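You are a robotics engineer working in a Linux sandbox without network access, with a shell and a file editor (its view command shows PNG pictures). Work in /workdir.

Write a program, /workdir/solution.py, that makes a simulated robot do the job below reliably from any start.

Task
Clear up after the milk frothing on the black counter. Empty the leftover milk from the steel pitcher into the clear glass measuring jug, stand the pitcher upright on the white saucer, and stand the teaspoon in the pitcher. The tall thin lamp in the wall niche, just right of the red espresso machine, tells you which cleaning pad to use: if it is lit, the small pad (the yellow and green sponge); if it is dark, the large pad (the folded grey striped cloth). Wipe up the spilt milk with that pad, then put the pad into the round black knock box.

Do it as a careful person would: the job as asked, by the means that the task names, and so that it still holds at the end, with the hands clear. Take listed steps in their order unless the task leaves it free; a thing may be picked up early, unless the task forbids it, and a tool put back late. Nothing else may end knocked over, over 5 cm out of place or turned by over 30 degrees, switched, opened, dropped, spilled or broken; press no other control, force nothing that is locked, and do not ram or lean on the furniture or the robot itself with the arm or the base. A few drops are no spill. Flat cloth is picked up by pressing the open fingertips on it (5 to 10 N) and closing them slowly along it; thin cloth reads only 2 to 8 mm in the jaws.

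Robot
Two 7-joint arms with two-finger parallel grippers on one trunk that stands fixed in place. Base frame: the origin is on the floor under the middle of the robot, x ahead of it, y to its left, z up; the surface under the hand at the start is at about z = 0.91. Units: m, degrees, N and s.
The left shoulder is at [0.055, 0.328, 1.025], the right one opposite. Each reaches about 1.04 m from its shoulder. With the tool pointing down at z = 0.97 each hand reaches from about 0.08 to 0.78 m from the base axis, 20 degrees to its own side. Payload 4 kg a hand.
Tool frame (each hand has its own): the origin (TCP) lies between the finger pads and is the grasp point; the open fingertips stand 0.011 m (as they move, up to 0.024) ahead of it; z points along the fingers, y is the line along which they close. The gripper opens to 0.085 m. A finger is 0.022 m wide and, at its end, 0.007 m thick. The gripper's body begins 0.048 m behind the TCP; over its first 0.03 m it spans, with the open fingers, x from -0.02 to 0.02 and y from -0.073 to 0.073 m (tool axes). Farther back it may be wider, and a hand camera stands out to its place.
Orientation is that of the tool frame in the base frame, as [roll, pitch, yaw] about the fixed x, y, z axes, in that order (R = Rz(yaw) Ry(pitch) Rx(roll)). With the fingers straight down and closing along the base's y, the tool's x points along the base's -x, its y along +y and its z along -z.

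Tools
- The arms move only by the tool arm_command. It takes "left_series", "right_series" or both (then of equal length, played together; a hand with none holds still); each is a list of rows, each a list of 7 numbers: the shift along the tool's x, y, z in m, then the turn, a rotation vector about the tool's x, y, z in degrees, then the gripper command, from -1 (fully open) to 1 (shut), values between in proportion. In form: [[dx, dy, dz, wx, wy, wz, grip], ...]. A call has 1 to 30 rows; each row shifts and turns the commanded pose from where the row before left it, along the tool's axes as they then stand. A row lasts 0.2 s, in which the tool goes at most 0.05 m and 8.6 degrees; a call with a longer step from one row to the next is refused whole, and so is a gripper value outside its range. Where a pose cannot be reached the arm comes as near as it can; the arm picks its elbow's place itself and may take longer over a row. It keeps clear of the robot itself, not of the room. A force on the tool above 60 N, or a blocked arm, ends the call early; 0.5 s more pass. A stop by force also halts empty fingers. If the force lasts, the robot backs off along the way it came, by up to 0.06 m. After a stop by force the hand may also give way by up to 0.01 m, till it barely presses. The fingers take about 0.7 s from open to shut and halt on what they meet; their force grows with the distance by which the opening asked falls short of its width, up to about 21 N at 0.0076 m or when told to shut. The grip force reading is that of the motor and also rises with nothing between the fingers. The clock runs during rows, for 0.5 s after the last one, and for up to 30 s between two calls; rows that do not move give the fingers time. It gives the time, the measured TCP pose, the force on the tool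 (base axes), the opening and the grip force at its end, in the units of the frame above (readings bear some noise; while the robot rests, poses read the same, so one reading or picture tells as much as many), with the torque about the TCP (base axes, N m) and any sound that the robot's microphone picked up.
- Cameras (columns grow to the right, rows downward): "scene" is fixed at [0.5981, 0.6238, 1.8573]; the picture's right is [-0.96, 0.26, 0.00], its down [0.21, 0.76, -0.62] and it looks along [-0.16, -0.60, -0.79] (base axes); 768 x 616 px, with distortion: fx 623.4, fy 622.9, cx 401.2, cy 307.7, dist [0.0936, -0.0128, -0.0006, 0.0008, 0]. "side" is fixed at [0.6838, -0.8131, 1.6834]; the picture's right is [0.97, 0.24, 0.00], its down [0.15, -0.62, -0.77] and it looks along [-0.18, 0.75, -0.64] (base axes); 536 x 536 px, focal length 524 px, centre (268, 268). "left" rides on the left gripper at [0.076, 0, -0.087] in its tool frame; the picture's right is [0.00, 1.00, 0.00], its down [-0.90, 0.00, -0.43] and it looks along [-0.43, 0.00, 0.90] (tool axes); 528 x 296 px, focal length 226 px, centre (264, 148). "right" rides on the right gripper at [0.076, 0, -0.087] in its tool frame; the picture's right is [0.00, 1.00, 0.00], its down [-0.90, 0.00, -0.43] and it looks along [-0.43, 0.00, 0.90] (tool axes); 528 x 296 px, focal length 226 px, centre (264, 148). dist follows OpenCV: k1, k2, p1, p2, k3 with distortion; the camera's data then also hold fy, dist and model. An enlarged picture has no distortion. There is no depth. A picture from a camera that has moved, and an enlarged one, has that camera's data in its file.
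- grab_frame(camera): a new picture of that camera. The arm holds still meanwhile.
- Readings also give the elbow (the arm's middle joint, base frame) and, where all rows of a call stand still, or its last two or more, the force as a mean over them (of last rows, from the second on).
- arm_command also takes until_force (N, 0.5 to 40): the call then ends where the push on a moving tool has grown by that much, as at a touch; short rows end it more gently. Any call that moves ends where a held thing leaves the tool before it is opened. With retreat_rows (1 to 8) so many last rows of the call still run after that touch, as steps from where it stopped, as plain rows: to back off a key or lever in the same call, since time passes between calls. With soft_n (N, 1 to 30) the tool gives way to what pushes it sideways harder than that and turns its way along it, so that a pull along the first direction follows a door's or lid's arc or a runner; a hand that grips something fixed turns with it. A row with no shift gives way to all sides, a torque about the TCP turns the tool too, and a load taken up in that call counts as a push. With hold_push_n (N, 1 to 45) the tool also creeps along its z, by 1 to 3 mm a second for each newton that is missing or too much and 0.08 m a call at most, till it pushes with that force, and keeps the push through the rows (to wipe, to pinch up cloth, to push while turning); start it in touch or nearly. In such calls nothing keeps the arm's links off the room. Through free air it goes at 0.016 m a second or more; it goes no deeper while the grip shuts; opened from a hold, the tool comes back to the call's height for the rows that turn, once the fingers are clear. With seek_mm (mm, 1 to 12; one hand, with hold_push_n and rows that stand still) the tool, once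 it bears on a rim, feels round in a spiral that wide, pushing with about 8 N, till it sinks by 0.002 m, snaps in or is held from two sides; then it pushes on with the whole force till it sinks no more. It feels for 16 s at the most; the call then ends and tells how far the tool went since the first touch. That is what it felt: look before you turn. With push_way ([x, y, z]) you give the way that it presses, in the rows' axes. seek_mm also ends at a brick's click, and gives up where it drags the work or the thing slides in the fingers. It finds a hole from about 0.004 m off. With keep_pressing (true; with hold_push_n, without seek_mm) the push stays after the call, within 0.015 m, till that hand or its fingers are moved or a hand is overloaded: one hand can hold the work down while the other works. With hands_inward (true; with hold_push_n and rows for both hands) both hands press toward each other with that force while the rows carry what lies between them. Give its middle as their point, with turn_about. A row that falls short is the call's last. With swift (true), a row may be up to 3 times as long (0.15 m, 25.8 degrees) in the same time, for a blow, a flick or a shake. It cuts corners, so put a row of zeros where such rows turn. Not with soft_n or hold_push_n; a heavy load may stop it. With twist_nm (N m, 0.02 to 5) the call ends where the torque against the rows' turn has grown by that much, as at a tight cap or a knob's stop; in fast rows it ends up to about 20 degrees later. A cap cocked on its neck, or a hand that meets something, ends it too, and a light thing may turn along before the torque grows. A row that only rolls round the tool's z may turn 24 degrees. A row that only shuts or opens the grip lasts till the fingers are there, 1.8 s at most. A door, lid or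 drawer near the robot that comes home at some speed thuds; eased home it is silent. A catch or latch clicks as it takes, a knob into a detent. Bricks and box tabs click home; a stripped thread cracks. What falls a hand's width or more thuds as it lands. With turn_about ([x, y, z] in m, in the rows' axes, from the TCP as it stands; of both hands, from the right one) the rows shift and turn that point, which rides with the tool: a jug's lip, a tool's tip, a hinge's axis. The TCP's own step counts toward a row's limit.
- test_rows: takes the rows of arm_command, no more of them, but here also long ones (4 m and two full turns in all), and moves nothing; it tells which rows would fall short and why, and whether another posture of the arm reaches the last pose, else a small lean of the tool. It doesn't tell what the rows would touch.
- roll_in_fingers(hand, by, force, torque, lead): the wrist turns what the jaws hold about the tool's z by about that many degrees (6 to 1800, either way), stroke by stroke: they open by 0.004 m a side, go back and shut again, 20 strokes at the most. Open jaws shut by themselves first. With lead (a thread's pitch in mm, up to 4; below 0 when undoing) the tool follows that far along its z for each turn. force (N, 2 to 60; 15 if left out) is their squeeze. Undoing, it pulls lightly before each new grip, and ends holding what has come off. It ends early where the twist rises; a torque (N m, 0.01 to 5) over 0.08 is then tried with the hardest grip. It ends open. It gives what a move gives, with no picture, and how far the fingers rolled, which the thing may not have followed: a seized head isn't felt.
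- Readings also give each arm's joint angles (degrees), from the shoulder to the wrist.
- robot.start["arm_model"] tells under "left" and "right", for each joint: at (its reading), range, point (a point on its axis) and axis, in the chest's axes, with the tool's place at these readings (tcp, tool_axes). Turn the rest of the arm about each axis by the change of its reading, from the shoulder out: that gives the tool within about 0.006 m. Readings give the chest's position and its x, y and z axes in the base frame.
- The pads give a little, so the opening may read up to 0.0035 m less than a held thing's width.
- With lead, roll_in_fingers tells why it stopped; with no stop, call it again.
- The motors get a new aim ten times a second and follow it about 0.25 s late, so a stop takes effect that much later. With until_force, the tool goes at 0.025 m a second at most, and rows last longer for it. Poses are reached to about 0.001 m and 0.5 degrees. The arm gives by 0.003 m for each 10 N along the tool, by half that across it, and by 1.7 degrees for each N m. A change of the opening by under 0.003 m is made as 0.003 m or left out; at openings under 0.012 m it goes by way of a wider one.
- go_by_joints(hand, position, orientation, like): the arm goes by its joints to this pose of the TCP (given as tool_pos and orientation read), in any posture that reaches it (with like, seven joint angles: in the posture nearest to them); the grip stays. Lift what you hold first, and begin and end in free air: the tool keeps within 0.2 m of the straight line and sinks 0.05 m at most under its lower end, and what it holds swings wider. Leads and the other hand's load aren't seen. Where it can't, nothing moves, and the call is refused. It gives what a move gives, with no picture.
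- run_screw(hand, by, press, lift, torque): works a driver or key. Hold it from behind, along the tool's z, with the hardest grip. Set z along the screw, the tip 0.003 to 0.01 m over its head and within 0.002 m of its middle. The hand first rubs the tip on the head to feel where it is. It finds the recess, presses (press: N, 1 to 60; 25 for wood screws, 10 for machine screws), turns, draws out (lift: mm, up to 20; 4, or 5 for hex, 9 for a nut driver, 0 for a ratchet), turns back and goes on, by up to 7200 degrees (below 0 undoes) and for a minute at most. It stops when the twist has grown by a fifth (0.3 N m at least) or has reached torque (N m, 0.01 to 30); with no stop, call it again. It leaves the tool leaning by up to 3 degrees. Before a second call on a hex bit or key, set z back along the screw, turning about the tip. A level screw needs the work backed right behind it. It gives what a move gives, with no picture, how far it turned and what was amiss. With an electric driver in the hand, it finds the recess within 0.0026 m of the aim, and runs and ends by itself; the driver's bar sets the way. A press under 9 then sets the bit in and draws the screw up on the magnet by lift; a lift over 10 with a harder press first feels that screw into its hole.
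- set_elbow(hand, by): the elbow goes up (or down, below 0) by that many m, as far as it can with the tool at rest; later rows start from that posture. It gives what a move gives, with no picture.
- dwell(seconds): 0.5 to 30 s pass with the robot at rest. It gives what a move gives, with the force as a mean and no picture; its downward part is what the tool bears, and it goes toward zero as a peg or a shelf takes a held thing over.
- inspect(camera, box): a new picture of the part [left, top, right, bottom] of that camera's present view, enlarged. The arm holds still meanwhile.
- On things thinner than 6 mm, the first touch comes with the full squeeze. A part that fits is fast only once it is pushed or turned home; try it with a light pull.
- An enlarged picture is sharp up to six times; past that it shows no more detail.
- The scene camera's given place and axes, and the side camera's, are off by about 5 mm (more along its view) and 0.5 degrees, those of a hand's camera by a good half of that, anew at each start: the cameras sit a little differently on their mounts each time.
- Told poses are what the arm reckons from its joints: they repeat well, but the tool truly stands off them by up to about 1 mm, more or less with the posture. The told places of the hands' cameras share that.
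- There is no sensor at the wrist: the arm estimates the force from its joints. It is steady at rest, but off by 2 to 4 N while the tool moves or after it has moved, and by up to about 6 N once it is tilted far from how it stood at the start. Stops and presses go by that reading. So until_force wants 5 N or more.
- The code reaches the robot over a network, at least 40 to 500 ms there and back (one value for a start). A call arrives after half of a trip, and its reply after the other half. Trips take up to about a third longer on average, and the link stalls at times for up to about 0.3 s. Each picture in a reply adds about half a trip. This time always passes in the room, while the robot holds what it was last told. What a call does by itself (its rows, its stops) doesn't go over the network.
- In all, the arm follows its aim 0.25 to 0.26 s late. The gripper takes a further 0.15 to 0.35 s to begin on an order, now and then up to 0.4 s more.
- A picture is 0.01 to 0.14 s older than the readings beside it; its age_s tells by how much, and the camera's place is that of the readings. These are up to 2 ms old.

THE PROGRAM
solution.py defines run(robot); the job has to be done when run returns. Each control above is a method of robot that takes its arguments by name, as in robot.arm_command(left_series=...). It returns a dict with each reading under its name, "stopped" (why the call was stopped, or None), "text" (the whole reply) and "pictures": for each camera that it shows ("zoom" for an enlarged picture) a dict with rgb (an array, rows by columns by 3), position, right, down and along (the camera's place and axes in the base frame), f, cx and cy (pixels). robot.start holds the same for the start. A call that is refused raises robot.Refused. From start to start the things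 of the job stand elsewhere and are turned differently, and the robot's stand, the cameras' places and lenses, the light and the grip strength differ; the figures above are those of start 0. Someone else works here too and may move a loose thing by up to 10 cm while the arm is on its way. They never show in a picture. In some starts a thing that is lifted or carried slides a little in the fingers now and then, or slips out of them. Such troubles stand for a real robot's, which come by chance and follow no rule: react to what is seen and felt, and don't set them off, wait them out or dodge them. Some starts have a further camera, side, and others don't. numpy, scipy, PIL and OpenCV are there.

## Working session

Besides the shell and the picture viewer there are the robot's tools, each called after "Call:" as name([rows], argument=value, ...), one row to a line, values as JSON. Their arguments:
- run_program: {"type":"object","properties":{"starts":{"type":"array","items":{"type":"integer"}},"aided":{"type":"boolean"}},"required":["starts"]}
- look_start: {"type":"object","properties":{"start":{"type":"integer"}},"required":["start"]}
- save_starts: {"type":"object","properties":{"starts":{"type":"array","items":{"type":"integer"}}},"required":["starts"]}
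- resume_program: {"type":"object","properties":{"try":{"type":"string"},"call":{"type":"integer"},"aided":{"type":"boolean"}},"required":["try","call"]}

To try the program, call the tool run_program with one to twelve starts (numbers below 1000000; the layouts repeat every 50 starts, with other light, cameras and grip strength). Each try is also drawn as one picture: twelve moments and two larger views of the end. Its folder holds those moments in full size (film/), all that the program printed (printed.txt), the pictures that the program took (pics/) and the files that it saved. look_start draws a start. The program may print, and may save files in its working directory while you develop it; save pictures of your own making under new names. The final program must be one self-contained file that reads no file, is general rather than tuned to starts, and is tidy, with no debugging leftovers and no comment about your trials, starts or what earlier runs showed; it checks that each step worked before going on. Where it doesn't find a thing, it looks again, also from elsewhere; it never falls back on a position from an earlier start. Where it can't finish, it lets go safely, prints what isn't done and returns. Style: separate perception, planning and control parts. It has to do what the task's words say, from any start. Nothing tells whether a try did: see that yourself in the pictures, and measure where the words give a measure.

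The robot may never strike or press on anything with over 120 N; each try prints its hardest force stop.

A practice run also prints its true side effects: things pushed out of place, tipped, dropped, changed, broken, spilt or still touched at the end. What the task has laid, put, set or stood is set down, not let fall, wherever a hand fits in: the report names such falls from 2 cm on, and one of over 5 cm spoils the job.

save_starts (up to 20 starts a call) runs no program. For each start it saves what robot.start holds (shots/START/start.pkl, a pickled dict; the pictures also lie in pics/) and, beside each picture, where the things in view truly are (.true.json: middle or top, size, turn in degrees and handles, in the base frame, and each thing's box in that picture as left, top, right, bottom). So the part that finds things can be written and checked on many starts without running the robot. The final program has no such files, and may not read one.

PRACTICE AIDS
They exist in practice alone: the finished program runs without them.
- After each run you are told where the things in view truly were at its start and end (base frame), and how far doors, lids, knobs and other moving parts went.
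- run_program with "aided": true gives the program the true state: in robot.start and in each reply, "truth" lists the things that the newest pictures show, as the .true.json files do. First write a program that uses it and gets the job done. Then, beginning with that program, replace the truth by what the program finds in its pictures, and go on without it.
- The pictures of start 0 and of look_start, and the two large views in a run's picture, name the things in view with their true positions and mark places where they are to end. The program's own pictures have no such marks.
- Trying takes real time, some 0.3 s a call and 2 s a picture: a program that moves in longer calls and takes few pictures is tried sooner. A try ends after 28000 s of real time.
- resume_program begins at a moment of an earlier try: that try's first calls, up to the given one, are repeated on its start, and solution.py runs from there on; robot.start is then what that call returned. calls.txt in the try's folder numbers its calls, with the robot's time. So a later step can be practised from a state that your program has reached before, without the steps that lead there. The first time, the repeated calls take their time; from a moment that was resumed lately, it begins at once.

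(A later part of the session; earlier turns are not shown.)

```bash
cd /workdir; cat > /tmp/t.py <<'E'
import pickle,json,glob,os
for s in range(40):
    if not os.path.exists(f'shots/{s}'): continue
    d=pickle.load(open(f'shots/{s}/start.pkl','rb'))
    t=json.load(open(f'shots/{s}/pics/000_scene.true.json'))
    print(s,list(d['pictures']),d['left_tool_pos'],d['right_tool_pos'],d['chest position'],d['pictures']['scene']['position'],d['pictures']['scene']['along'],d['pictures']['scene']['rgb'].shape,d['pictures']['left']['rgb'].shape)
    print('    ',' | '.join(f"{x['name'].split()[-1]} {x['centre']} {x.get('size','')} {x.get('yaw','')}" for x in t['things']))
E
python3 /tmp/t.py
```

```text
0 ['scene', 'right', 'left', 'side'] [0.3741, 0.3353, 1.1295] [0.3325, -0.1757, 1.273] [0.0, -0.0, 1.0248] [0.5981 0.6238 1.8573] [-0.1617 -0.5955 -0.7869] (616, 768, 3) (296, 528, 3)
     pitcher [0.562, -0.339, 0.958] [0.118, 0.083, 0.097] 111.0 | jug [0.663, -0.036, 0.966] [0.154, 0.111, 0.112] -159.0 | saucer [0.719, -0.305, 0.919] [0.12, 0.12, 0.018] 79.0 | teaspoon [0.394, -0.049, 0.917] [0.14, 0.029, 0.014] -13.0 | sponge [0.404, 0.218, 0.926]   | box [0.739, 0.255, 0.97] [0.14, 0.15, 0.12] 113.0 | cloth [0.479, 0.481, 0.913]  
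1 ['scene', 'right', 'left', 'side'] [0.3455, 0.1485, 1.2736] [0.334, -0.1737, 1.2734] [-0.0001, -0.0002, 1.0247] [ 0.6081 -0.6992  1.8305] [-0.1237  0.6321 -0.7649] (616, 768, 3) (296, 528, 3)
     pitcher [0.55, -0.423, 0.958] [0.118, 0.083, 0.097] 85.0 | jug [0.712, 0.094, 0.966] [0.154, 0.111, 0.112] 38.0 | saucer [0.71, -0.295, 0.919] [0.12, 0.12, 0.018] -135.0 | teaspoon [0.513, -0.187, 0.917] [0.14, 0.029, 0.014] -55.0 | sponge [0.609, 0.313, 0.926]   | box [0.778, 0.382, 0.97] [0.14, 0.15, 0.12] 4.0
2 ['scene', 'right', 'left', 'side'] [0.4988, 0.3354, 1.129] [0.3156, -0.2051, 1.272] [-0.0001, -0.0, 1.0248] [0.7134 0.5869 1.8975] [-0.2447 -0.5502 -0.7984] (616, 768, 3) (296, 528, 3)
     pitcher [0.314, -0.103, 0.958] [0.118, 0.083, 0.097] -149.0 | jug [0.57, -0.087, 0.966] [0.154, 0.111, 0.112] 0.0 | saucer [0.628, -0.397, 0.919] [0.12, 0.12, 0.018] 125.0 | teaspoon [0.337, -0.384, 0.917] [0.14, 0.029, 0.014] -148.0 | sponge [0.508, 0.122, 0.926]   | box [0.648, 0.287, 0.97] [0.14, 0.15, 0.12] -178.0 | cloth [0.379, 0.431, 0.913]   | arm [0.664, 0.583, 1.205]   | knob [0.611, 0.638, 1.346]   | tamper [0.854, 0.333, 0.958] [0.057, 0.057, 0.096] -90.0 | glass [0.858, 0.178, 0.94] [0.051, 0.05, 0.06] -90.0
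3 ['scene', 'right', 'left', 'side'] [0.3739, 0.3362, 1.1294] [0.2928, -0.2369, 1.2731] [-0.0, -0.0001, 1.0248] [ 0.5763 -0.726   1.847 ] [-0.1652  0.6181 -0.7686] (616, 768, 3) (296, 528, 3)
     pitcher [0.502, -0.419, 0.958] [0.118, 0.083, 0.097] -160.0 | jug [0.644, -0.106, 0.966] [0.154, 0.111, 0.112] 130.0 | saucer [0.655, -0.347, 0.919] [0.12, 0.12, 0.018] 3.0 | teaspoon [0.369, -0.124, 0.917] [0.14, 0.029, 0.014] 169.0 | sponge [0.34, 0.149, 0.926]   | box [0.525, 0.259, 0.97] [0.14, 0.15, 0.12] 19.0 | cloth [0.429, 0.431, 0.913]   | arm [0.714, 0.583, 1.205]  
4 ['scene', 'right', 'left', 'side'] [0.3499, 0.1383, 1.273] [0.3378, -0.1667, 1.273] [-0.0001, 0.0002, 1.0248] [0.7549 0.5332 1.9912] [-0.1647 -0.4685 -0.868 ] (616, 768, 3) (296, 528, 3)
     pitcher [0.61, -0.021, 0.958] [0.118, 0.083, 0.097] -82.0 | jug [0.796, -0.004, 0.966] [0.154, 0.111, 0.112] 7.0 | saucer [0.79, -0.36, 0.919] [0.12, 0.12, 0.018] 102.0 | teaspoon [0.399, -0.235, 0.917] [0.14, 0.029, 0.014] -177.0 | sponge [0.59, 0.218, 0.926]   | box [0.757, 0.281, 0.97] [0.14, 0.15, 0.12] -77.0
5 ['scene', 'right', 'left', 'side'] [0.3537, 0.127, 1.2738] [0.3306, -0.1799, 1.2729] [0.0001, -0.0, 1.0247] [0.6378 0.6334 1.8281] [-0.1488 -0.6286 -0.7633] (616, 768, 3) (296, 528, 3)
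     pitcher [0.449, -0.311, 0.958] [0.118, 0.083, 0.097] 16.0 | jug [0.619, -0.066, 0.966] [0.154, 0.111, 0.112] -81.0 | saucer [0.738, -0.263, 0.919] [0.12, 0.12, 0.018] 79.0 | teaspoon [0.456, -0.135, 0.917] [0.14, 0.029, 0.014] 63.0 | sponge [0.387, 0.111, 0.926]   | box [0.8, 0.24, 0.97] [0.14, 0.15, 0.12] 70.0
6 ['scene', 'right', 'left', 'side'] [0.3737, 0.3353, 1.1295] [0.3323, -0.1758, 1.273] [0.0, 0.0, 1.0247] [0.6471 0.6172 1.8996] [-0.1967 -0.5241 -0.8286] (616, 768, 3) (296, 528, 3)
     pitcher [0.597, -0.428, 0.958] [0.118, 0.083, 0.097] -8.0 | jug [0.725, 0.058, 0.966] [0.154, 0.111, 0.112] -133.0 | saucer [0.674, -0.268, 0.919] [0.12, 0.12, 0.018] 170.0 | teaspoon [0.413, -0.128, 0.917] [0.14, 0.029, 0.014] -13.0 | sponge [0.336, 0.111, 0.926]   | box [0.747, 0.377, 0.97] [0.14, 0.15, 0.12] -170.0 | cloth [0.429, 0.431, 0.913]   | arm [0.714, 0.583, 1.205]  
7 ['scene', 'right', 'left', 'side'] [0.3739, 0.3352, 1.1292] [0.2953, -0.2339, 1.2732] [0.0, 0.0, 1.0248] [ 0.3993 -0.7019  2.0437] [ 0.1319  0.5839 -0.801 ] (616, 768, 3) (296, 528, 3)
     pitcher [0.474, -0.431, 0.958] [0.118, 0.083, 0.097] 105.0 | jug [0.792, -0.213, 0.966] [0.154, 0.111, 0.112] 100.0 | saucer [0.792, -0.448, 0.919] [0.12, 0.12, 0.018] 10.0 | teaspoon [0.4, -0.175, 0.917] [0.14, 0.029, 0.014] -164.0 | sponge [0.41, 0.154, 0.926]   | box [0.713, 0.505, 0.97] [0.14, 0.15, 0.12] -59.0 | cloth [0.479, 0.431, 0.913]  
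8 ['scene', 'right', 'left', 'side'] [0.3741, 0.3358, 1.1292] [0.2705, -0.2616, 1.2731] [-0.0001, -0.0001, 1.0249] [ 0.551  -0.9509  1.6805] [-0.1669  0.7658 -0.6211] (616, 768, 3) (296, 528, 3)
     pitcher [0.387, -0.474, 0.958] [0.118, 0.083, 0.097] -111.0 | jug [0.666, -0.225, 0.966] [0.154, 0.111, 0.112] -167.0 | saucer [0.662, -0.428, 0.919] [0.12, 0.12, 0.018] 148.0 | teaspoon [0.477, -0.128, 0.917] [0.14, 0.029, 0.014] -129.0 | sponge [0.562, 0.049, 0.926]   | box [0.649, 0.375, 0.97] [0.14, 0.15, 0.12] -170.0 | cloth [0.379, 0.381, 0.913]   | arm [0.664, 0.533, 1.205]   | knob [0.611, 0.588, 1.346]  
9 ['scene', 'right', 'left', 'side'] [0.3734, 0.3351, 1.1286] [0.3108, -0.2116, 1.2732] [0.0, 0.0, 1.0246] [0.5985 0.7335 1.8034] [-0.1737 -0.6779 -0.7144] (616, 768, 3) (296, 528, 3)
     pitcher [0.433, -0.312, 0.958] [0.118, 0.083, 0.097] 93.0 | jug [0.636, -0.028, 0.966] [0.154, 0.111, 0.112] 65.0 | saucer [0.678, -0.362, 0.919] [0.12, 0.12, 0.018] 16.0 | teaspoon [0.332, -0.087, 0.917] [0.14, 0.029, 0.014] 53.0 | sponge [0.496, 0.315, 0.926]   | box [0.654, 0.192, 0.97] [0.14, 0.15, 0.12] 108.0 | cloth [0.429, 0.431, 0.913]   | arm [0.714, 0.583, 1.205]  
10 ['scene', 'right', 'left', 'side'] [0.3733, 0.335, 1.1294] [0.2986, -0.2285, 1.2729] [0.0001, 0.0, 1.0248] [0.8661 0.8101 2.1682] [-0.3274 -0.59   -0.738 ] (616, 768, 3) (296, 528, 3)
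     pitcher [0.559, -0.491, 0.958] [0.118, 0.083, 0.097] -176.0 | jug [0.632, -0.064, 0.966] [0.154, 0.111, 0.112] -2.0 | saucer [0.743, -0.456, 0.919] [0.12, 0.12, 0.018] 48.0 | teaspoon [0.625, -0.186, 0.917] [0.14, 0.029, 0.014] -156.0 | sponge [0.333, 0.183, 0.926]   | box [0.615, 0.199, 0.97] [0.14, 0.15, 0.12] 172.0 | cloth [0.429, 0.381, 0.913]   | arm [0.714, 0.533, 1.205]   | knob [0.661, 0.588, 1.346]  
11 ['scene', 'right', 'left', 'side'] [0.3738, 0.335, 1.1295] [0.2992, -0.2281, 1.2727] [0.0001, -0.0001, 1.0246] [0.8516 0.4    1.9042] [-0.4217 -0.4099 -0.8088] (616, 768, 3) (296, 528, 3)
     pitcher [0.541, -0.506, 0.958] [0.118, 0.083, 0.097] -27.0 | jug [0.625, -0.151, 0.966] [0.154, 0.111, 0.112] 106.0 | saucer [0.697, -0.337, 0.919] [0.12, 0.12, 0.018] 170.0 | teaspoon [0.368, -0.269, 0.917] [0.14, 0.029, 0.014] -75.0 | sponge [0.547, 0.314, 0.926]   | box [0.75, 0.082, 0.97] [0.14, 0.15, 0.12] -180.0 | cloth [0.429, 0.381, 0.913]   | arm [0.714, 0.533, 1.205]  
12 ['scene', 'right', 'left', 'side'] [0.3739, 0.3351, 1.1288] [0.3175, -0.2016, 1.2731] [-0.0, 0.0, 1.0249] [0.8478 0.5526 1.8323] [-0.3507 -0.5549 -0.7544] (616, 768, 3) (296, 528, 3)
     pitcher [0.717, -0.243, 0.958] [0.118, 0.083, 0.097] -163.0 | jug [0.504, -0.169, 0.966] [0.154, 0.111, 0.112] -153.0 | saucer [0.55, -0.454, 0.919] [0.12, 0.12, 0.018] 130.0 | teaspoon [0.335, -0.061, 0.917] [0.14, 0.029, 0.014] -71.0 | sponge [0.355, 0.258, 0.926]   | box [0.674, 0.302, 0.97] [0.14, 0.15, 0.12] 105.0 | cloth [0.429, 0.431, 0.913]   | arm [0.714, 0.583, 1.205]  
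13 ['scene', 'right', 'left', 'side'] [0.3328, 0.1749, 1.2732] [0.3486, -0.1419, 1.2733] [-0.0001, 0.0001, 1.0248] [0.4347 1.0773 1.8612] [ 0.0362 -0.8048 -0.5925] (616, 768, 3) (296, 528, 3)
     pitcher [0.412, -0.282, 0.958] [0.118, 0.083, 0.097] -151.0 | jug [0.728, 0.064, 0.966] [0.154, 0.111, 0.112] 128.0 | saucer [0.605, -0.241, 0.919] [0.12, 0.12, 0.018] 57.0 | teaspoon [0.502, -0.022, 0.917] [0.14, 0.029, 0.014] 84.0 | sponge [0.484, 0.259, 0.926]   | box [0.646, 0.301, 0.97] [0.14, 0.15, 0.12] 113.0
14 ['scene', 'right', 'left', 'side'] [0.3466, 0.1454, 1.2736] [0.3318, -0.1771, 1.2728] [0.0001, 0.0, 1.025] [0.364  0.6519 1.9796] [ 0.1904 -0.5033 -0.8429] (616, 768, 3) (296, 528, 3)
     pitcher [0.646, -0.127, 0.958] [0.118, 0.083, 0.097] -1.0 | jug [0.778, 0.031, 0.966] [0.154, 0.111, 0.112] -28.0 | saucer [0.592, -0.417, 0.919] [0.12, 0.12, 0.018] 72.0 | teaspoon [0.619, -0.219, 0.917] [0.14, 0.029, 0.014] -169.0 | sponge [0.386, 0.105, 0.926]   | box [0.784, 0.442, 0.97] [0.14, 0.15, 0.12] -40.0
15 ['scene', 'right', 'left', 'side'] [0.3735, 0.3357, 1.1293] [0.2925, -0.2369, 1.2731] [0.0001, 0.0, 1.0247] [ 0.5075 -0.8932  1.8924] [-0.0437  0.6366 -0.7699] (616, 768, 3) (296, 528, 3)
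     pitcher [0.583, -0.442, 0.958] [0.118, 0.083, 0.097] 90.0 | jug [0.537, -0.082, 0.966] [0.154, 0.111, 0.112] 13.0 | saucer [0.726, -0.474, 0.919] [0.12, 0.12, 0.018] 145.0 | teaspoon [0.386, -0.328, 0.917] [0.14, 0.029, 0.014] -176.0 | sponge [0.319, 0.24, 0.926]   | box [0.669, 0.096, 0.97] [0.14, 0.15, 0.12] -92.0 | cloth [0.429, 0.431, 0.913]   | arm [0.714, 0.583, 1.205]  
16 ['scene', 'right', 'left', 'side'] [0.3734, 0.3353, 1.1294] [0.302, -0.224, 1.2733] [-0.0, 0.0001, 1.0247] [ 0.4966 -0.9495  1.6858] [-0.0738  0.7811 -0.62  ] (616, 768, 3) (296, 528, 3)
     pitcher [0.403, -0.314, 0.958] [0.118, 0.083, 0.097] -51.0 | jug [0.66, -0.08, 0.966] [0.154, 0.111, 0.112] 153.0 | saucer [0.572, -0.469, 0.919] [0.12, 0.12, 0.018] -19.0 | teaspoon [0.342, -0.106, 0.917] [0.14, 0.029, 0.014] -164.0 | sponge [0.54, 0.126, 0.926]   | box [0.587, 0.408, 0.97] [0.14, 0.15, 0.12] -78.0 | cloth [0.379, 0.431, 0.913]   | arm [0.664, 0.583, 1.205]   | knob [0.611, 0.638, 1.346]  
17 ['scene', 'right', 'left', 'side'] [0.3744, 0.3349, 1.1293] [0.2952, -0.2327, 1.2731] [-0.0001, -0.0001, 1.025] [ 0.2911 -0.9222  1.6374] [ 0.1287  0.8073 -0.576 ] (616, 768, 3) (296, 528, 3)
     pitcher [0.466, -0.488, 0.958] [0.118, 0.083, 0.097] 58.0 | jug [0.554, 0.009, 0.966] [0.154, 0.111, 0.112] -166.0 | saucer [0.634, -0.336, 0.919] [0.12, 0.12, 0.018] 12.0 | teaspoon [0.447, -0.151, 0.917] [0.14, 0.029, 0.014] -119.0 | sponge [0.279, 0.185, 0.926]   | box [0.654, 0.304, 0.97] [0.14, 0.15, 0.12] 65.0 | cloth [0.379, 0.431, 0.913]   | arm [0.664, 0.583, 1.205]   | knob [0.611, 0.638, 1.346]  
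18 ['scene', 'right', 'left', 'side'] [0.3741, 0.3355, 1.1297] [0.2956, -0.2327, 1.2733] [-0.0001, -0.0001, 1.0246] [0.6345 0.5013 2.0095] [-0.2038 -0.4632 -0.8625] (616, 768, 3) (296, 528, 3)
     pitcher [0.428, -0.415, 0.958] [0.118, 0.083, 0.097] -156.0 | jug [0.74, -0.076, 0.966] [0.154, 0.111, 0.112] -162.0 | saucer [0.677, -0.552, 0.919] [0.12, 0.12, 0.018] -121.0 | teaspoon [0.379, -0.132, 0.917] [0.14, 0.029, 0.014] -142.0 | sponge [0.394, 0.252, 0.926]   | box [0.706, 0.264, 0.97] [0.14, 0.15, 0.12] 36.0 | cloth [0.429, 0.381, 0.913]   | arm [0.714, 0.533, 1.205]   | knob [0.661, 0.588, 1.346]  
19 ['scene', 'right', 'left', 'side'] [0.374, 0.3354, 1.1293] [0.2936, -0.2344, 1.2732] [-0.0001, -0.0, 1.0248] [ 0.7442 -0.8955  1.6785] [-0.2991  0.706  -0.6419] (616, 768, 3) (296, 528, 3)
     pitcher [0.422, -0.454, 0.958] [0.118, 0.083, 0.097] 9.0 | jug [0.669, -0.168, 0.966] [0.154, 0.111, 0.112] 55.0 | saucer [0.795, -0.349, 0.919] [0.12, 0.12, 0.018] 87.0 | teaspoon [0.388, -0.188, 0.917] [0.14, 0.029, 0.014] -125.0 | sponge [0.359, -0.022, 0.926]   | box [0.683, 0.132, 0.97] [0.14, 0.15, 0.12] 176.0 | cloth [0.429, 0.431, 0.913]   | arm [0.714, 0.583, 1.205]  
20 ['scene', 'right', 'left', 'side'] [0.3734, 0.3354, 1.1293] [0.2966, -0.2317, 1.273] [-0.0001, -0.0001, 1.0247] [ 0.6499 -1.0622  2.2241] [-0.1352  0.6133 -0.7782] (616, 768, 3) (296, 528, 3)
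     pitcher [0.381, -0.431, 0.958] [0.118, 0.083, 0.097] 130.0 | jug [0.541, -0.144, 0.966] [0.154, 0.111, 0.112] 90.0 | saucer [0.784, -0.475, 0.919] [0.12, 0.12, 0.018] -69.0 | teaspoon [0.47, -0.29, 0.917] [0.14, 0.029, 0.014] 155.0 | sponge [0.323, 0.181, 0.926]   | box [0.773, 0.375, 0.97] [0.14, 0.15, 0.12] -172.0 | cloth [0.429, 0.381, 0.913]   | arm [0.714, 0.533, 1.205]   | knob [0.661, 0.588, 1.346]  
21 ['scene', 'right', 'left', 'side'] [0.4994, 0.3349, 1.1298] [0.3175, -0.2024, 1.2728] [0.0001, 0.0001, 1.0251] [ 0.4262 -0.9334  1.7948] [ 0.0674  0.7617 -0.6444] (616, 768, 3) (296, 528, 3)
     pitcher [0.499, -0.335, 0.958] [0.118, 0.083, 0.097] -104.0 | jug [0.595, -0.043, 0.966] [0.154, 0.111, 0.112] -85.0 | saucer [0.745, -0.443, 0.919] [0.12, 0.12, 0.018] 147.0 | teaspoon [0.367, -0.235, 0.917] [0.14, 0.029, 0.014] 133.0 | sponge [0.41, 0.273, 0.926]   | box [0.628, 0.473, 0.97] [0.14, 0.15, 0.12] -75.0 | cloth [0.429, 0.431, 0.913]   | arm [0.714, 0.583, 1.205]   | knob [0.661, 0.638, 1.346]   | tamper [0.904, 0.333, 0.958] [0.057, 0.057, 0.096] -90.0
22 ['scene', 'right', 'left', 'side'] [0.3736, 0.3355, 1.1295] [0.3096, -0.2144, 1.2732] [-0.0, -0.0001, 1.0248] [ 0.3368 -0.7241  1.9249] [ 0.1838  0.5971 -0.7808] (616, 768, 3) (296, 528, 3)
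     pitcher [0.472, -0.502, 0.958] [0.118, 0.083, 0.097] -63.0 | jug [0.692, -0.146, 0.966] [0.154, 0.111, 0.112] 142.0 | saucer [0.435, -0.241, 0.919] [0.12, 0.12, 0.018] -78.0 | teaspoon [0.382, -0.363, 0.917] [0.14, 0.029, 0.014] 167.0 | sponge [0.627, 0.245, 0.926]   | box [0.743, 0.416, 0.97] [0.14, 0.15, 0.12] -89.0 | cloth [0.429, 0.381, 0.913]   | arm [0.714, 0.533, 1.205]   | knob [0.661, 0.588, 1.346]  
23 ['scene', 'right', 'left', 'side'] [0.3481, 0.1424, 1.2729] [0.3238, -0.1907, 1.2731] [0.0, 0.0001, 1.0248] [ 0.6822 -0.6678  1.9237] [-0.1833  0.5344 -0.8251] (616, 768, 3) (296, 528, 3)
     pitcher [0.727, -0.235, 0.958] [0.118, 0.083, 0.097] 149.0 | jug [0.721, 0.103, 0.966] [0.154, 0.111, 0.112] 76.0 | saucer [0.533, -0.453, 0.919] [0.12, 0.12, 0.018] 169.0 | teaspoon [0.363, -0.154, 0.917] [0.14, 0.029, 0.014] 124.0 | sponge [0.319, 0.32, 0.926]   | box [0.485, 0.282, 0.97] [0.14, 0.15, 0.12] 87.0
24 ['scene', 'right', 'left', 'side'] [0.3736, 0.3357, 1.1297] [0.322, -0.1946, 1.2729] [-0.0001, 0.0001, 1.0248] [ 0.6035 -0.7103  1.8517] [-0.2081  0.6041 -0.7693] (616, 768, 3) (296, 528, 3)
     pitcher [0.328, -0.295, 0.958] [0.118, 0.083, 0.097] 94.0 | jug [0.661, -0.087, 0.966] [0.154, 0.111, 0.112] -79.0 | saucer [0.749, -0.262, 0.919] [0.12, 0.12, 0.018] 15.0 | teaspoon [0.365, -0.128, 0.917] [0.14, 0.029, 0.014] 118.0 | sponge [0.661, 0.081, 0.926]   | box [0.678, 0.28, 0.97] [0.14, 0.15, 0.12] -159.0 | cloth [0.429, 0.431, 0.913]   | arm [0.714, 0.583, 1.205]  
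25 ['scene', 'right', 'left', 'side'] [0.3448, 0.1505, 1.273] [0.3382, -0.1658, 1.2726] [-0.0001, 0.0001, 1.0248] [ 0.6768 -0.7523  1.7307] [-0.2644  0.6769 -0.687 ] (616, 768, 3) (296, 528, 3)
     pitcher [0.436, -0.356, 0.958] [0.118, 0.083, 0.097] 104.0 | jug [0.673, 0.149, 0.966] [0.154, 0.111, 0.112] 74.0 | saucer [0.62, -0.339, 0.919] [0.12, 0.12, 0.018] -100.0 | teaspoon [0.555, -0.082, 0.917] [0.14, 0.029, 0.014] 73.0 | sponge [0.511, 0.288, 0.926]   | box [0.698, 0.419, 0.97] [0.14, 0.15, 0.12] -123.0
26 ['scene', 'right', 'left', 'side'] [0.4989, 0.3352, 1.1291] [0.3164, -0.2038, 1.2727] [0.0, -0.0001, 1.0247] [0.7487 0.5503 2.0103] [-0.2548 -0.4528 -0.8544] (616, 768, 3) (296, 528, 3)
     pitcher [0.446, -0.365, 0.958] [0.118, 0.083, 0.097] 149.0 | jug [0.722, -0.199, 0.966] [0.154, 0.111, 0.112] 129.0 | saucer [0.619, -0.464, 0.919] [0.12, 0.12, 0.018] -44.0 | teaspoon [0.469, -0.125, 0.917] [0.14, 0.029, 0.014] -65.0 | sponge [0.669, 0.086, 0.926]   | box [0.613, 0.407, 0.97] [0.14, 0.15, 0.12] -104.0 | cloth [0.429, 0.381, 0.913]   | arm [0.714, 0.533, 1.205]   | knob [0.661, 0.588, 1.346]   | tamper [0.904, 0.283, 0.958] [0.057, 0.057, 0.096] -90.0
27 ['scene', 'right', 'left', 'side'] [0.3546, 0.126, 1.273] [0.3242, -0.1913, 1.2732] [0.0001, 0.0, 1.0247] [ 0.5844 -0.7716  1.7218] [-0.1101  0.7334 -0.6708] (616, 768, 3) (296, 528, 3)
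     pitcher [0.491, -0.381, 0.958] [0.118, 0.083, 0.097] 8.0 | jug [0.782, -0.044, 0.966] [0.154, 0.111, 0.112] -180.0 | saucer [0.691, -0.245, 0.919] [0.12, 0.12, 0.018] 91.0 | teaspoon [0.556, -0.154, 0.917] [0.14, 0.029, 0.014] -56.0 | sponge [0.429, 0.27, 0.926]   | box [0.67, 0.254, 0.97] [0.14, 0.15, 0.12] -128.0
28 ['scene', 'right', 'left', 'side'] [0.3502, 0.1381, 1.2729] [0.3554, -0.1229, 1.2722] [-0.0, 0.0, 1.025] [0.5372 0.8033 1.8715] [-0.0571 -0.5889 -0.8062] (616, 768, 3) (296, 528, 3)
     pitcher [0.374, -0.258, 0.958] [0.118, 0.083, 0.097] 9.0 | jug [0.687, 0.095, 0.966] [0.154, 0.111, 0.112] 72.0 | saucer [0.573, -0.405, 0.919] [0.12, 0.12, 0.018] -159.0 | teaspoon [0.379, -0.122, 0.917] [0.14, 0.029, 0.014] 168.0 | sponge [0.336, 0.332, 0.926]   | box [0.641, 0.453, 0.97] [0.14, 0.15, 0.12] -106.0
29 ['scene', 'right', 'left', 'side'] [0.3215, 0.1942, 1.273] [0.3564, -0.1204, 1.2727] [-0.0003, 0.0, 1.0247] [0.5512 0.8668 1.8268] [-0.1052 -0.6457 -0.7563] (616, 768, 3) (296, 528, 3)
     pitcher [0.567, 0.033, 0.958] [0.118, 0.083, 0.097] -80.0 | jug [0.756, 0.087, 0.966] [0.154, 0.111, 0.112] -98.0 | saucer [0.686, -0.165, 0.919] [0.12, 0.12, 0.018] -43.0 | teaspoon [0.316, -0.237, 0.917] [0.14, 0.029, 0.014] 66.0 | sponge [0.335, 0.316, 0.926]   | box [0.672, 0.492, 0.97] [0.14, 0.15, 0.12] -92.0
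30 ['scene', 'right', 'left', 'side'] [0.3742, 0.3358, 1.1297] [0.3001, -0.2271, 1.2729] [-0.0, -0.0, 1.0248] [ 0.3225 -0.9385  1.7162] [ 0.2038  0.7688 -0.6061] (616, 768, 3) (296, 528, 3)
     pitcher [0.338, -0.38, 0.958] [0.118, 0.083, 0.097] -28.0 | jug [0.623, 0.011, 0.966] [0.154, 0.111, 0.112] -81.0 | saucer [0.555, -0.477, 0.919] [0.12, 0.12, 0.018] 156.0 | teaspoon [0.542, -0.25, 0.917] [0.14, 0.029, 0.014] 46.0 | sponge [0.44, 0.237, 0.926]   | box [0.614, 0.441, 0.97] [0.14, 0.15, 0.12] 41.0 | cloth [0.379, 0.381, 0.913]   | arm [0.664, 0.533, 1.205]   | knob [0.611, 0.588, 1.346]  
31 ['scene', 'right', 'left', 'side'] [0.4989, 0.3351, 1.1301] [0.3208, -0.196, 1.273] [0.0, 0.0, 1.0248] [ 0.4876 -0.7112  2.0074] [-0.0868  0.5469 -0.8327] (616, 768, 3) (296, 528, 3)
     pitcher [0.475, -0.349, 0.958] [0.118, 0.083, 0.097] -94.0 | jug [0.493, -0.15, 0.966] [0.154, 0.111, 0.112] -42.0 | saucer [0.627, -0.456, 0.919] [0.12, 0.12, 0.018] -115.0 | teaspoon [0.352, -0.111, 0.917] [0.14, 0.029, 0.014] -87.0 | sponge [0.565, 0.065, 0.926]   | box [0.573, 0.446, 0.97] [0.14, 0.15, 0.12] -48.0 | cloth [0.379, 0.381, 0.913]   | arm [0.664, 0.533, 1.205]   | knob [0.611, 0.588, 1.346]   | tamper [0.854, 0.283, 0.958] [0.057, 0.057, 0.096] -90.0
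32 ['scene', 'right', 'left', 'side'] [0.3263, 0.1873, 1.2728] [0.3736, -0.3354, 1.1293] [0.0001, 0.0, 1.0247] [ 0.5631 -0.692   1.9062] [-0.1001  0.6135 -0.7833] (616, 768, 3) (296, 528, 3)
     pitcher [0.614, -0.206, 0.958] [0.118, 0.083, 0.097] -160.0 | jug [0.744, 0.107, 0.966] [0.154, 0.111, 0.112] 72.0 | saucer [0.692, -0.347, 0.919] [0.12, 0.12, 0.018] 9.0 | teaspoon [0.347, -0.013, 0.917] [0.14, 0.029, 0.014] 166.0 | sponge [0.5, 0.307, 0.926]   | box [0.734, 0.416, 0.97] [0.14, 0.15, 0.12] 177.0 | cloth [0.429, 0.431, 0.913]  
33 ['scene', 'right', 'left', 'side'] [0.36, 0.1087, 1.2717] [0.3209, -0.196, 1.2729] [0.0001, 0.0001, 1.0246] [ 0.5097 -1.0462  2.0833] [-0.0745  0.6709 -0.7378] (616, 768, 3) (296, 528, 3)
     pitcher [0.643, -0.255, 0.958] [0.118, 0.083, 0.097] -156.0 | jug [0.59, 0.054, 0.966] [0.154, 0.111, 0.112] -140.0 | saucer [0.537, -0.431, 0.919] [0.12, 0.12, 0.018] -35.0 | teaspoon [0.353, -0.069, 0.917] [0.14, 0.029, 0.014] -113.0 | sponge [0.352, 0.221, 0.926]   | box [0.556, 0.262, 0.97] [0.14, 0.15, 0.12] -137.0
34 ['scene', 'right', 'left', 'side'] [0.3589, 0.1124, 1.272] [0.3344, -0.1723, 1.273] [-0.0, -0.0, 1.0246] [ 0.6595 -0.8291  1.6804] [-0.2322  0.7289 -0.6441] (616, 768, 3) (296, 528, 3)
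     pitcher [0.401, -0.292, 0.958] [0.118, 0.083, 0.097] -126.0 | jug [0.727, 0.029, 0.966] [0.154, 0.111, 0.112] -103.0 | saucer [0.577, -0.384, 0.919] [0.12, 0.12, 0.018] -21.0 | teaspoon [0.456, -0.03, 0.917] [0.14, 0.029, 0.014] 61.0 | sponge [0.531, 0.33, 0.926]   | box [0.765, 0.4, 0.97] [0.14, 0.15, 0.12] -173.0
35 ['scene', 'right', 'left', 'side'] [0.3595, 0.1099, 1.2718] [0.3389, -0.1642, 1.2727] [-0.0, 0.0001, 1.0247] [ 0.2579 -0.8621  1.8098] [ 0.2812  0.7111 -0.6444] (616, 768, 3) (296, 528, 3)
     pitcher [0.541, -0.103, 0.958] [0.118, 0.083, 0.097] -85.0 | jug [0.752, -0.04, 0.966] [0.154, 0.111, 0.112] -114.0 | saucer [0.702, -0.489, 0.919] [0.12, 0.12, 0.018] -6.0 | teaspoon [0.404, -0.149, 0.917] [0.14, 0.029, 0.014] 49.0 | sponge [0.683, 0.151, 0.926]   | box [0.735, 0.404, 0.97] [0.14, 0.15, 0.12] 175.0
36 ['scene', 'right', 'left', 'side'] [0.3732, 0.3345, 1.129] [0.3121, -0.2107, 1.2734] [0.0, -0.0001, 1.0246] [0.7944 0.6264 1.9088] [-0.2863 -0.5138 -0.8087] (616, 768, 3) (296, 528, 3)
     pitcher [0.491, -0.474, 0.958] [0.118, 0.083, 0.097] -137.0 | jug [0.701, 0.145, 0.966] [0.154, 0.111, 0.112] -89.0 | saucer [0.715, -0.071, 0.919] [0.12, 0.12, 0.018] -24.0 | teaspoon [0.361, -0.335, 0.917] [0.14, 0.029, 0.014] -16.0 | sponge [0.546, 0.233, 0.926]   | box [0.711, 0.444, 0.97] [0.14, 0.15, 0.12] -149.0 | cloth [0.429, 0.431, 0.913]   | arm [0.714, 0.583, 1.205]  
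37 ['scene', 'right', 'left', 'side'] [0.3402, 0.1615, 1.2729] [0.3461, -0.1472, 1.2728] [0.0001, 0.0, 1.0249] [0.5907 0.756  1.9161] [-0.0872 -0.6154 -0.7833] (616, 768, 3) (296, 528, 3)
     pitcher [0.382, -0.159, 0.958] [0.118, 0.083, 0.097] -160.0 | jug [0.737, -0.077, 0.966] [0.154, 0.111, 0.112] -34.0 | saucer [0.776, -0.349, 0.919] [0.12, 0.12, 0.018] 39.0 | teaspoon [0.375, 0.062, 0.917] [0.14, 0.029, 0.014] -105.0 | sponge [0.648, 0.068, 0.926]   | box [0.761, 0.342, 0.97] [0.14, 0.15, 0.12] -51.0
38 ['scene', 'right', 'left', 'side'] [0.374, 0.3351, 1.1291] [0.3058, -0.2198, 1.2733] [0.0001, -0.0001, 1.0246] [0.7203 0.8116 1.888 ] [-0.2254 -0.6486 -0.7269] (616, 768, 3) (296, 528, 3)
     pitcher [0.403, -0.489, 0.958] [0.118, 0.083, 0.097] 51.0 | jug [0.73, 0.109, 0.966] [0.154, 0.111, 0.112] -114.0 | saucer [0.693, -0.54, 0.919] [0.12, 0.12, 0.018] 33.0 | teaspoon [0.386, -0.233, 0.917] [0.14, 0.029, 0.014] 124.0 | sponge [0.42, 0.174, 0.926]   | box [0.611, 0.439, 0.97] [0.14, 0.15, 0.12] -141.0 | cloth [0.429, 0.381, 0.913]   | arm [0.714, 0.533, 1.205]   | knob [0.661, 0.588, 1.346]  
39 ['scene', 'right', 'left', 'side'] [0.354, 0.1275, 1.2728] [0.3507, -0.1354, 1.2731] [0.0001, 0.0001, 1.0249] [0.333  0.964  1.7392] [ 0.1502 -0.7832 -0.6033] (616, 768, 3) (296, 528, 3)
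     pitcher [0.492, -0.238, 0.958] [0.118, 0.083, 0.097] 83.0 | jug [0.653, -0.07, 0.966] [0.154, 0.111, 0.112] -11.0 | saucer [0.644, -0.338, 0.919] [0.12, 0.12, 0.018] 160.0 | teaspoon [0.311, -0.195, 0.917] [0.14, 0.029, 0.014] -157.0 | sponge [0.314, 0.335, 0.926]   | box [0.608, 0.433, 0.97] [0.14, 0.15, 0.12] 44.0
```

```bash
cd /workdir; mkdir -p dev; cat > dev/mont.py <<'E'
import sys,cv2,numpy as np
def mont(ims,cols,w=None):
    if w: ims=[cv2.resize(i,(w,int(i.shape[0]*w/i.shape[1])),interpolation=cv2.INTER_AREA if w<i.shape[1] else cv2.INTER_CUBIC) for i in ims]
    H=max(i.shape[0] for i in ims);W=max(i.shape[1] for i in ims)
    rows=(len(ims)+cols-1)//cols
    o=np.zeros((rows*H,cols*W,3),np.uint8)
    for k,i in enumerate(ims):
        o[k//cols*H:k//cols*H+i.shape[0],k%cols*W:k%cols*W+i.shape[1]]=i
    return o
if __name__=='__main__':
    out,cols,w=sys.argv[1],int(sys.argv[2]),int(sys.argv[3])
    ims=[]
    for f in sys.argv[4:]:
        i=cv2.imread(f)
        cv2.putText(i,f[-26:],(3,14),0,.45,(0,255,255),1)
        ims.append(i)
    cv2.imwrite(out,mont(ims,cols,w))
E
python3 dev/mont.py dev/m.png 3 640 shots/{2,8,10,17,20,13}/pics/000_scene.png
```

```text
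(no output)
```

View /workdir/dev/m.png

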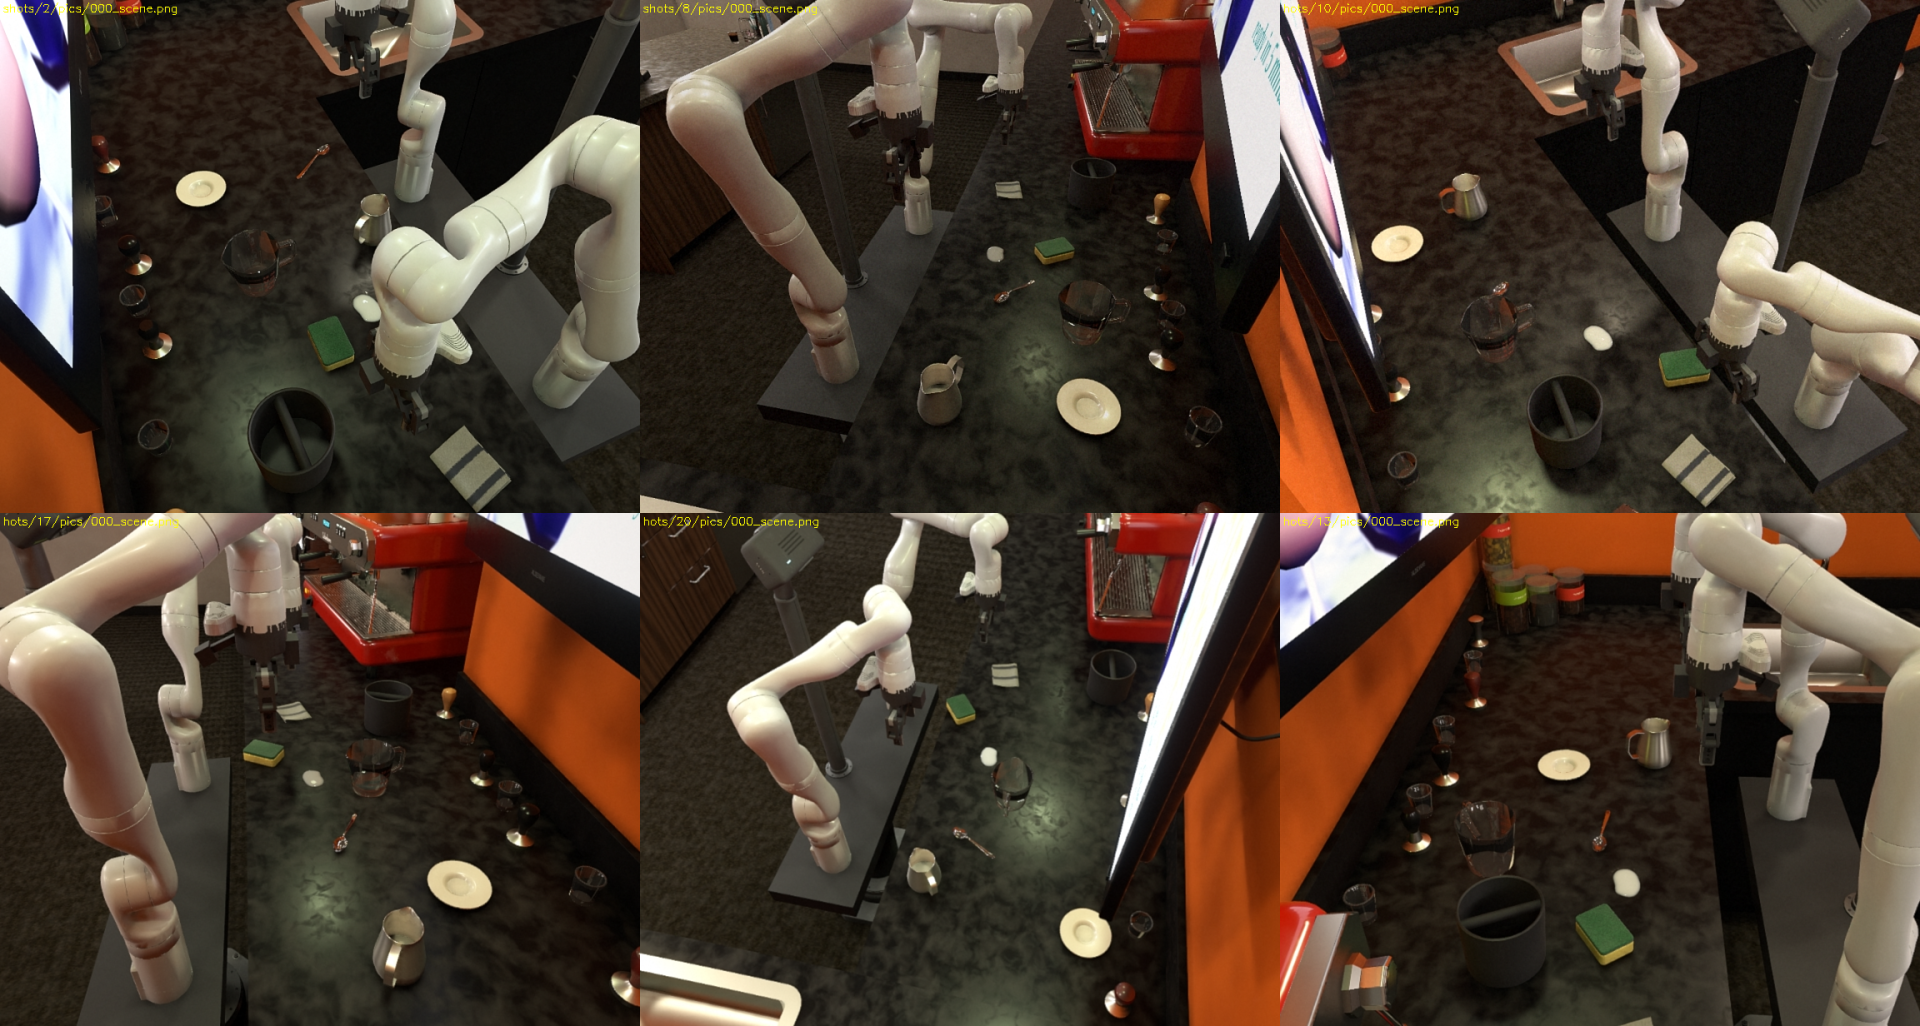

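```bash
cd /workdir; cat > dev/lib0.py <<'E'
import numpy as np, pickle
from scipy.spatial.transform import Rotation as Rot
def Rof(o): return Rot.from_euler('xyz',o,degrees=True).as_matrix()
DOWN=Rof([180,0,180])
def Rz(a): return Rot.from_euler('z',a,degrees=True).as_matrix()
def Ry(a): return Rot.from_euler('y',a,degrees=True).as_matrix()
def Rx(a): return Rot.from_euler('x',a,degrees=True).as_matrix()
class B:
    def __init__(s,robot):
        s.r=robot; s.last=robot.start; s.g={'left':-1,'right':-1}; s.n=0
    def pose(s,h): return np.array(s.last[h+'_tool_pos']),Rof(s.last[h+'_orientation'])
    def rows(s,h,way,step=.04,ang=7):
        p,R=s.pose(h); rows=[]
        for p1,R1 in way:
            p1=np.array(p1,float)
            w=Rot.from_matrix(R.T@R1).as_rotvec(degrees=True)
            n=int(max(1,np.ceil(np.linalg.norm(p1-p)/step),np.ceil(np.linalg.norm(w)/ang)))
            d=(p1-p)/n
            for i in range(n):
                rows.append([*(R.T@d),*(w/n),s.g[h]]); R=R@Rot.from_rotvec(w/n,degrees=True).as_matrix()
            p=p1
        return [[float(x) for x in r] for r in rows]
    def go(s,h,p,R,step=.04,ang=7,**kw):
        rows=s.rows(h,[(p,R)],step,ang)
        for i in range(0,len(rows),30):
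            s.last=s.r.arm_command(**{h+'_series':rows[i:i+30]},**kw)
            if s.last['stopped']: print('stopped',s.last['stopped']); break
        q,Q=s.pose(h)
        print(h,'go',np.round(p,3),'err',np.round((q-p)*1000,1),round(np.degrees(Rot.from_matrix(Q.T@R).magnitude()),1),'F',s.last[h+'_force'],'q',s.last[h+'_joint angles'],'open',s.last[h+'_opening'])
        return s.last
    def grip(s,h,g,n=5):
        s.g[h]=g
        s.last=s.r.arm_command(**{h+'_series':[[0,0,0,0,0,0,g]]*n})
        print(h,'grip',g,s.last[h+'_opening'],s.last[h+'_grasp_force'],s.last[h+'_force'])
    def look(s,c):
        return s.r.grab_frame(camera=c)
def truth(d,name):
    t=d['truth']
    if isinstance(t,dict): t=t['things']
    return [x for x in t if x['name']==name][0]
E
cat dev/lib0.py > solution.py; cat >> solution.py <<'E'
def run(robot):
    b=B(robot)
    print(robot.start.get('truth'))
    r=b.go('left',[.45,.3,1.25],Ry(-55)@DOWN)
    print(r['text']); print(r.keys(), r['pictures'].keys())
    r=b.look('left'); print(r['text']); print(r.keys(), r.get('truth'))
    r=b.go('left',[.45,.3,1.25],Rz(25)@Ry(-65)@DOWN)
    r=b.look('left')
    r=robot.inspect(camera='left',box=[132,74,396,222]); print(r['text']); print({k:(v.shape if k=='rgb' else v) for k,v in r['pictures']['zoom'].items()})
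    r=b.go('right',[.45,-.2,1.25],Ry(-65)@DOWN)
    r=b.look('right')
E
```

```text
(no output)
```

Call:
run_program(starts=[0], aided=true)

```text
start 0: the program ran to its end; ended at 8 s after 7 calls; force stops 0; side effects: sponge was laid on the spill, not wiped over it; picture: runs/003_start0/film.png
truly, at the start (base frame, m): milk pitcher middle [0.562, -0.339, 0.958], turned 111.0 degrees; measuring jug middle [0.663, -0.036, 0.966], turned -159.0 degrees; saucer middle [0.719, -0.305, 0.919], turned 79.0 degrees; teaspoon middle [0.394, -0.049, 0.917], turned -13.0 degrees; sponge middle [0.404, 0.218, 0.926]; knock box middle [0.739, 0.255, 0.97], turned 113.0 degrees; bar cloth middle [0.479, 0.481, 0.913], its own corners [[0.427, 0.525, 0.911], [0.425, 0.519, 0.913], [0.426, 0.518, 0.914], [0.429, 0.522, 0.917]], 28% lying open
truly, at the end (base frame, m): milk pitcher middle [0.562, -0.339, 0.958], turned 111.0 degrees; measuring jug middle [0.663, -0.036, 0.966], turned -159.0 degrees; saucer middle [0.719, -0.305, 0.919], turned 79.0 degrees; teaspoon middle [0.394, -0.049, 0.917], turned -13.0 degrees; sponge middle [0.404, 0.218, 0.926]; knock box middle [0.739, 0.255, 0.97], turned 113.0 degrees; bar cloth middle [0.479, 0.481, 0.913], its own corners [[0.427, 0.525, 0.911], [0.425, 0.519, 0.913], [0.426, 0.518, 0.914], [0.429, 0.522, 0.917]], 28% lying open
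ow: [0.091, -0.321, 1.4441]
left joints allow a turn about the tool's z of: [360.0, -50.0]
chest position: [0.0, -0.0, 1.0248]
chest axes: [[1.0, 0.0, 0.0], [0.0, 1.0, 0.0], [0.0, 0.0, 1.0]]
dict_keys(['stopped', 'text', 'time', 'left_tool_pos', 'left_orientation', 'left_force', 'left_wrist_torque', 'left_opening', 'left_grasp_force', 'left_joint angles', 'left_elbow', 'right_tool_pos', 'right_orientation', 'right_force', 'right_wrist_torque', 'right_opening', 'right_grasp_force', 'right_joint angles', 'right_elbow', "left joints allow a turn about the tool's z of", 'chest position', 'chest axes', 'truth', 'pictures']) dict_keys([])
taken
dict_keys(['stopped', 'text', 'taken', 'truth', 'pictures']) [{'name': 'milk pitcher', 'centre': [0.562, -0.339, 0.958], 'size': [0.118, 0.083, 0.097], 'yaw': 111.0, 'tilt': 0, 'foot_top_z': [0.91, 1.007]}, {'name': 'measuring jug', 'centre': [0.663, -0.036, 0.966], 'size': [0.154, 0.111, 0.112], 'yaw': -159.0, 'tilt': 0, 'foot_top_z': [0.91, 1.022]}, {'name': 'saucer', 'centre': [0.719, -0.305, 0.919], 'size': [0.12, 0.12, 0.018], 'yaw': 79.0, 'tilt': 0, 'foot_top_z': [0.91, 0.928]}, {'name': 'teaspoon', 'centre': [0.394, -0.049, 0.917], 'size': [0.14, 0.029, 0.014], 'yaw': -13.0, 'tilt': 0, 'foot_top_z': [0.91, 0.924], 'handles': [[0.375, -0.045, 0.917]]}, {'name': 'sponge', 'centre': [0.404, 0.218, 0.926], 'corners': [[0.446, 0.185, 0.913], [0.419, 0.27, 0.913], [0.362, 0.251, 0.913], [0.389, 0.166, 0.939]], 'top_z': 0.942}, {'name': 'knock box', 'centre': [0.739, 0.255, 0.97], 'size': [0.14, 0.15, 0.12], 'yaw': 113.0, 'tilt': 0, 'foot_top_z': [0.91, 1.03]}, {'name': 'bar cloth', 'centre': [0.479, 0.481, 0.913], 'corners': [[0.535, 0.437, 0.913], [0.509, 0.544, 0.915], [0.427, 0.525, 0.911], [0.454, 0.417, 0.925]], 'top_z': 0.925, 'own_corners':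 [[0.427, 0.525, 0.911], [0.425, 0.519, 0.913], [0.426, 0.518, 0.914], [0.429, 0.522, 0.917]], 'lies_open': 0.28}]
left go [0.45 0.3  1.25] err [ 0.3 -0.2 -0.2] 0.3 F [-2.8, 0.4, 1.7] q [-93.8, -64.6, -26.0, 113.5, -66.2, 70.5, -146.7] open 0.0853
2.00 times; it has an f, cx and cy of its own
{'position': array([0.35 , 0.253, 1.216]), 'right': array([-4.274e-01,  9.041e-01,  9.000e-04]), 'down': array([-0.0071, -0.0044,  1.    ]), 'along': array([0.904 , 0.4274, 0.0083]), 'f': 451.2, 'cx': 264.0, 'cy': 148.0, 'age_s': 0.095, 'rgb': (296, 528, 3)}
right go [ 0.45 -0.2   1.25] err [-0.1  0.4 -0.6] 0.2 F [-1.2, 0.7, 0.2] q [15.4, -21.3, -19.9, 116.5, 48.5, 36.9, 114.9] open 0.0853
```

```bash
cd /workdir; ls runs runs/003_start0 runs/003_start0/*; cat runs/003_start0/calls.txt | cut -c1-200; python3 dev/mont.py dev/m.png 2 900 runs/003_start0/pics/00[1-9]*.png
```

```text
runs/003_start0/calls.txt
runs/003_start0/film.png
runs/003_start0/printed.txt
runs/003_start0/solution.py

runs:
003_start0

runs/003_start0:
calls.txt
film
film.png
pics
printed.txt
solution.py

runs/003_start0/film:
00_0s.png
01_0s.png
02_0s.png
03_8s.png
04_8s.png
05_8s.png
06_8s.png
07_8s.png
08_8s.png
09_8s.png
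10_8s.png
11_8s.png

runs/003_start0/pics:
000_left.json
000_left.png
000_right.json
000_right.png
000_scene.json
000_scene.png
000_side.json
000_side.png
002_left.json
002_left.png
004_left.json
004_left.png
005_zoom.json
005_zoom.png
008_right.json
008_right.png
1 2.2 s arm_command
2 2.3 s grab_frame
3 4.5 s arm_command
4 4.6 s grab_frame
5 4.7 s inspect
6 7.5 s arm_command
7 7.6 s grab_frame
```

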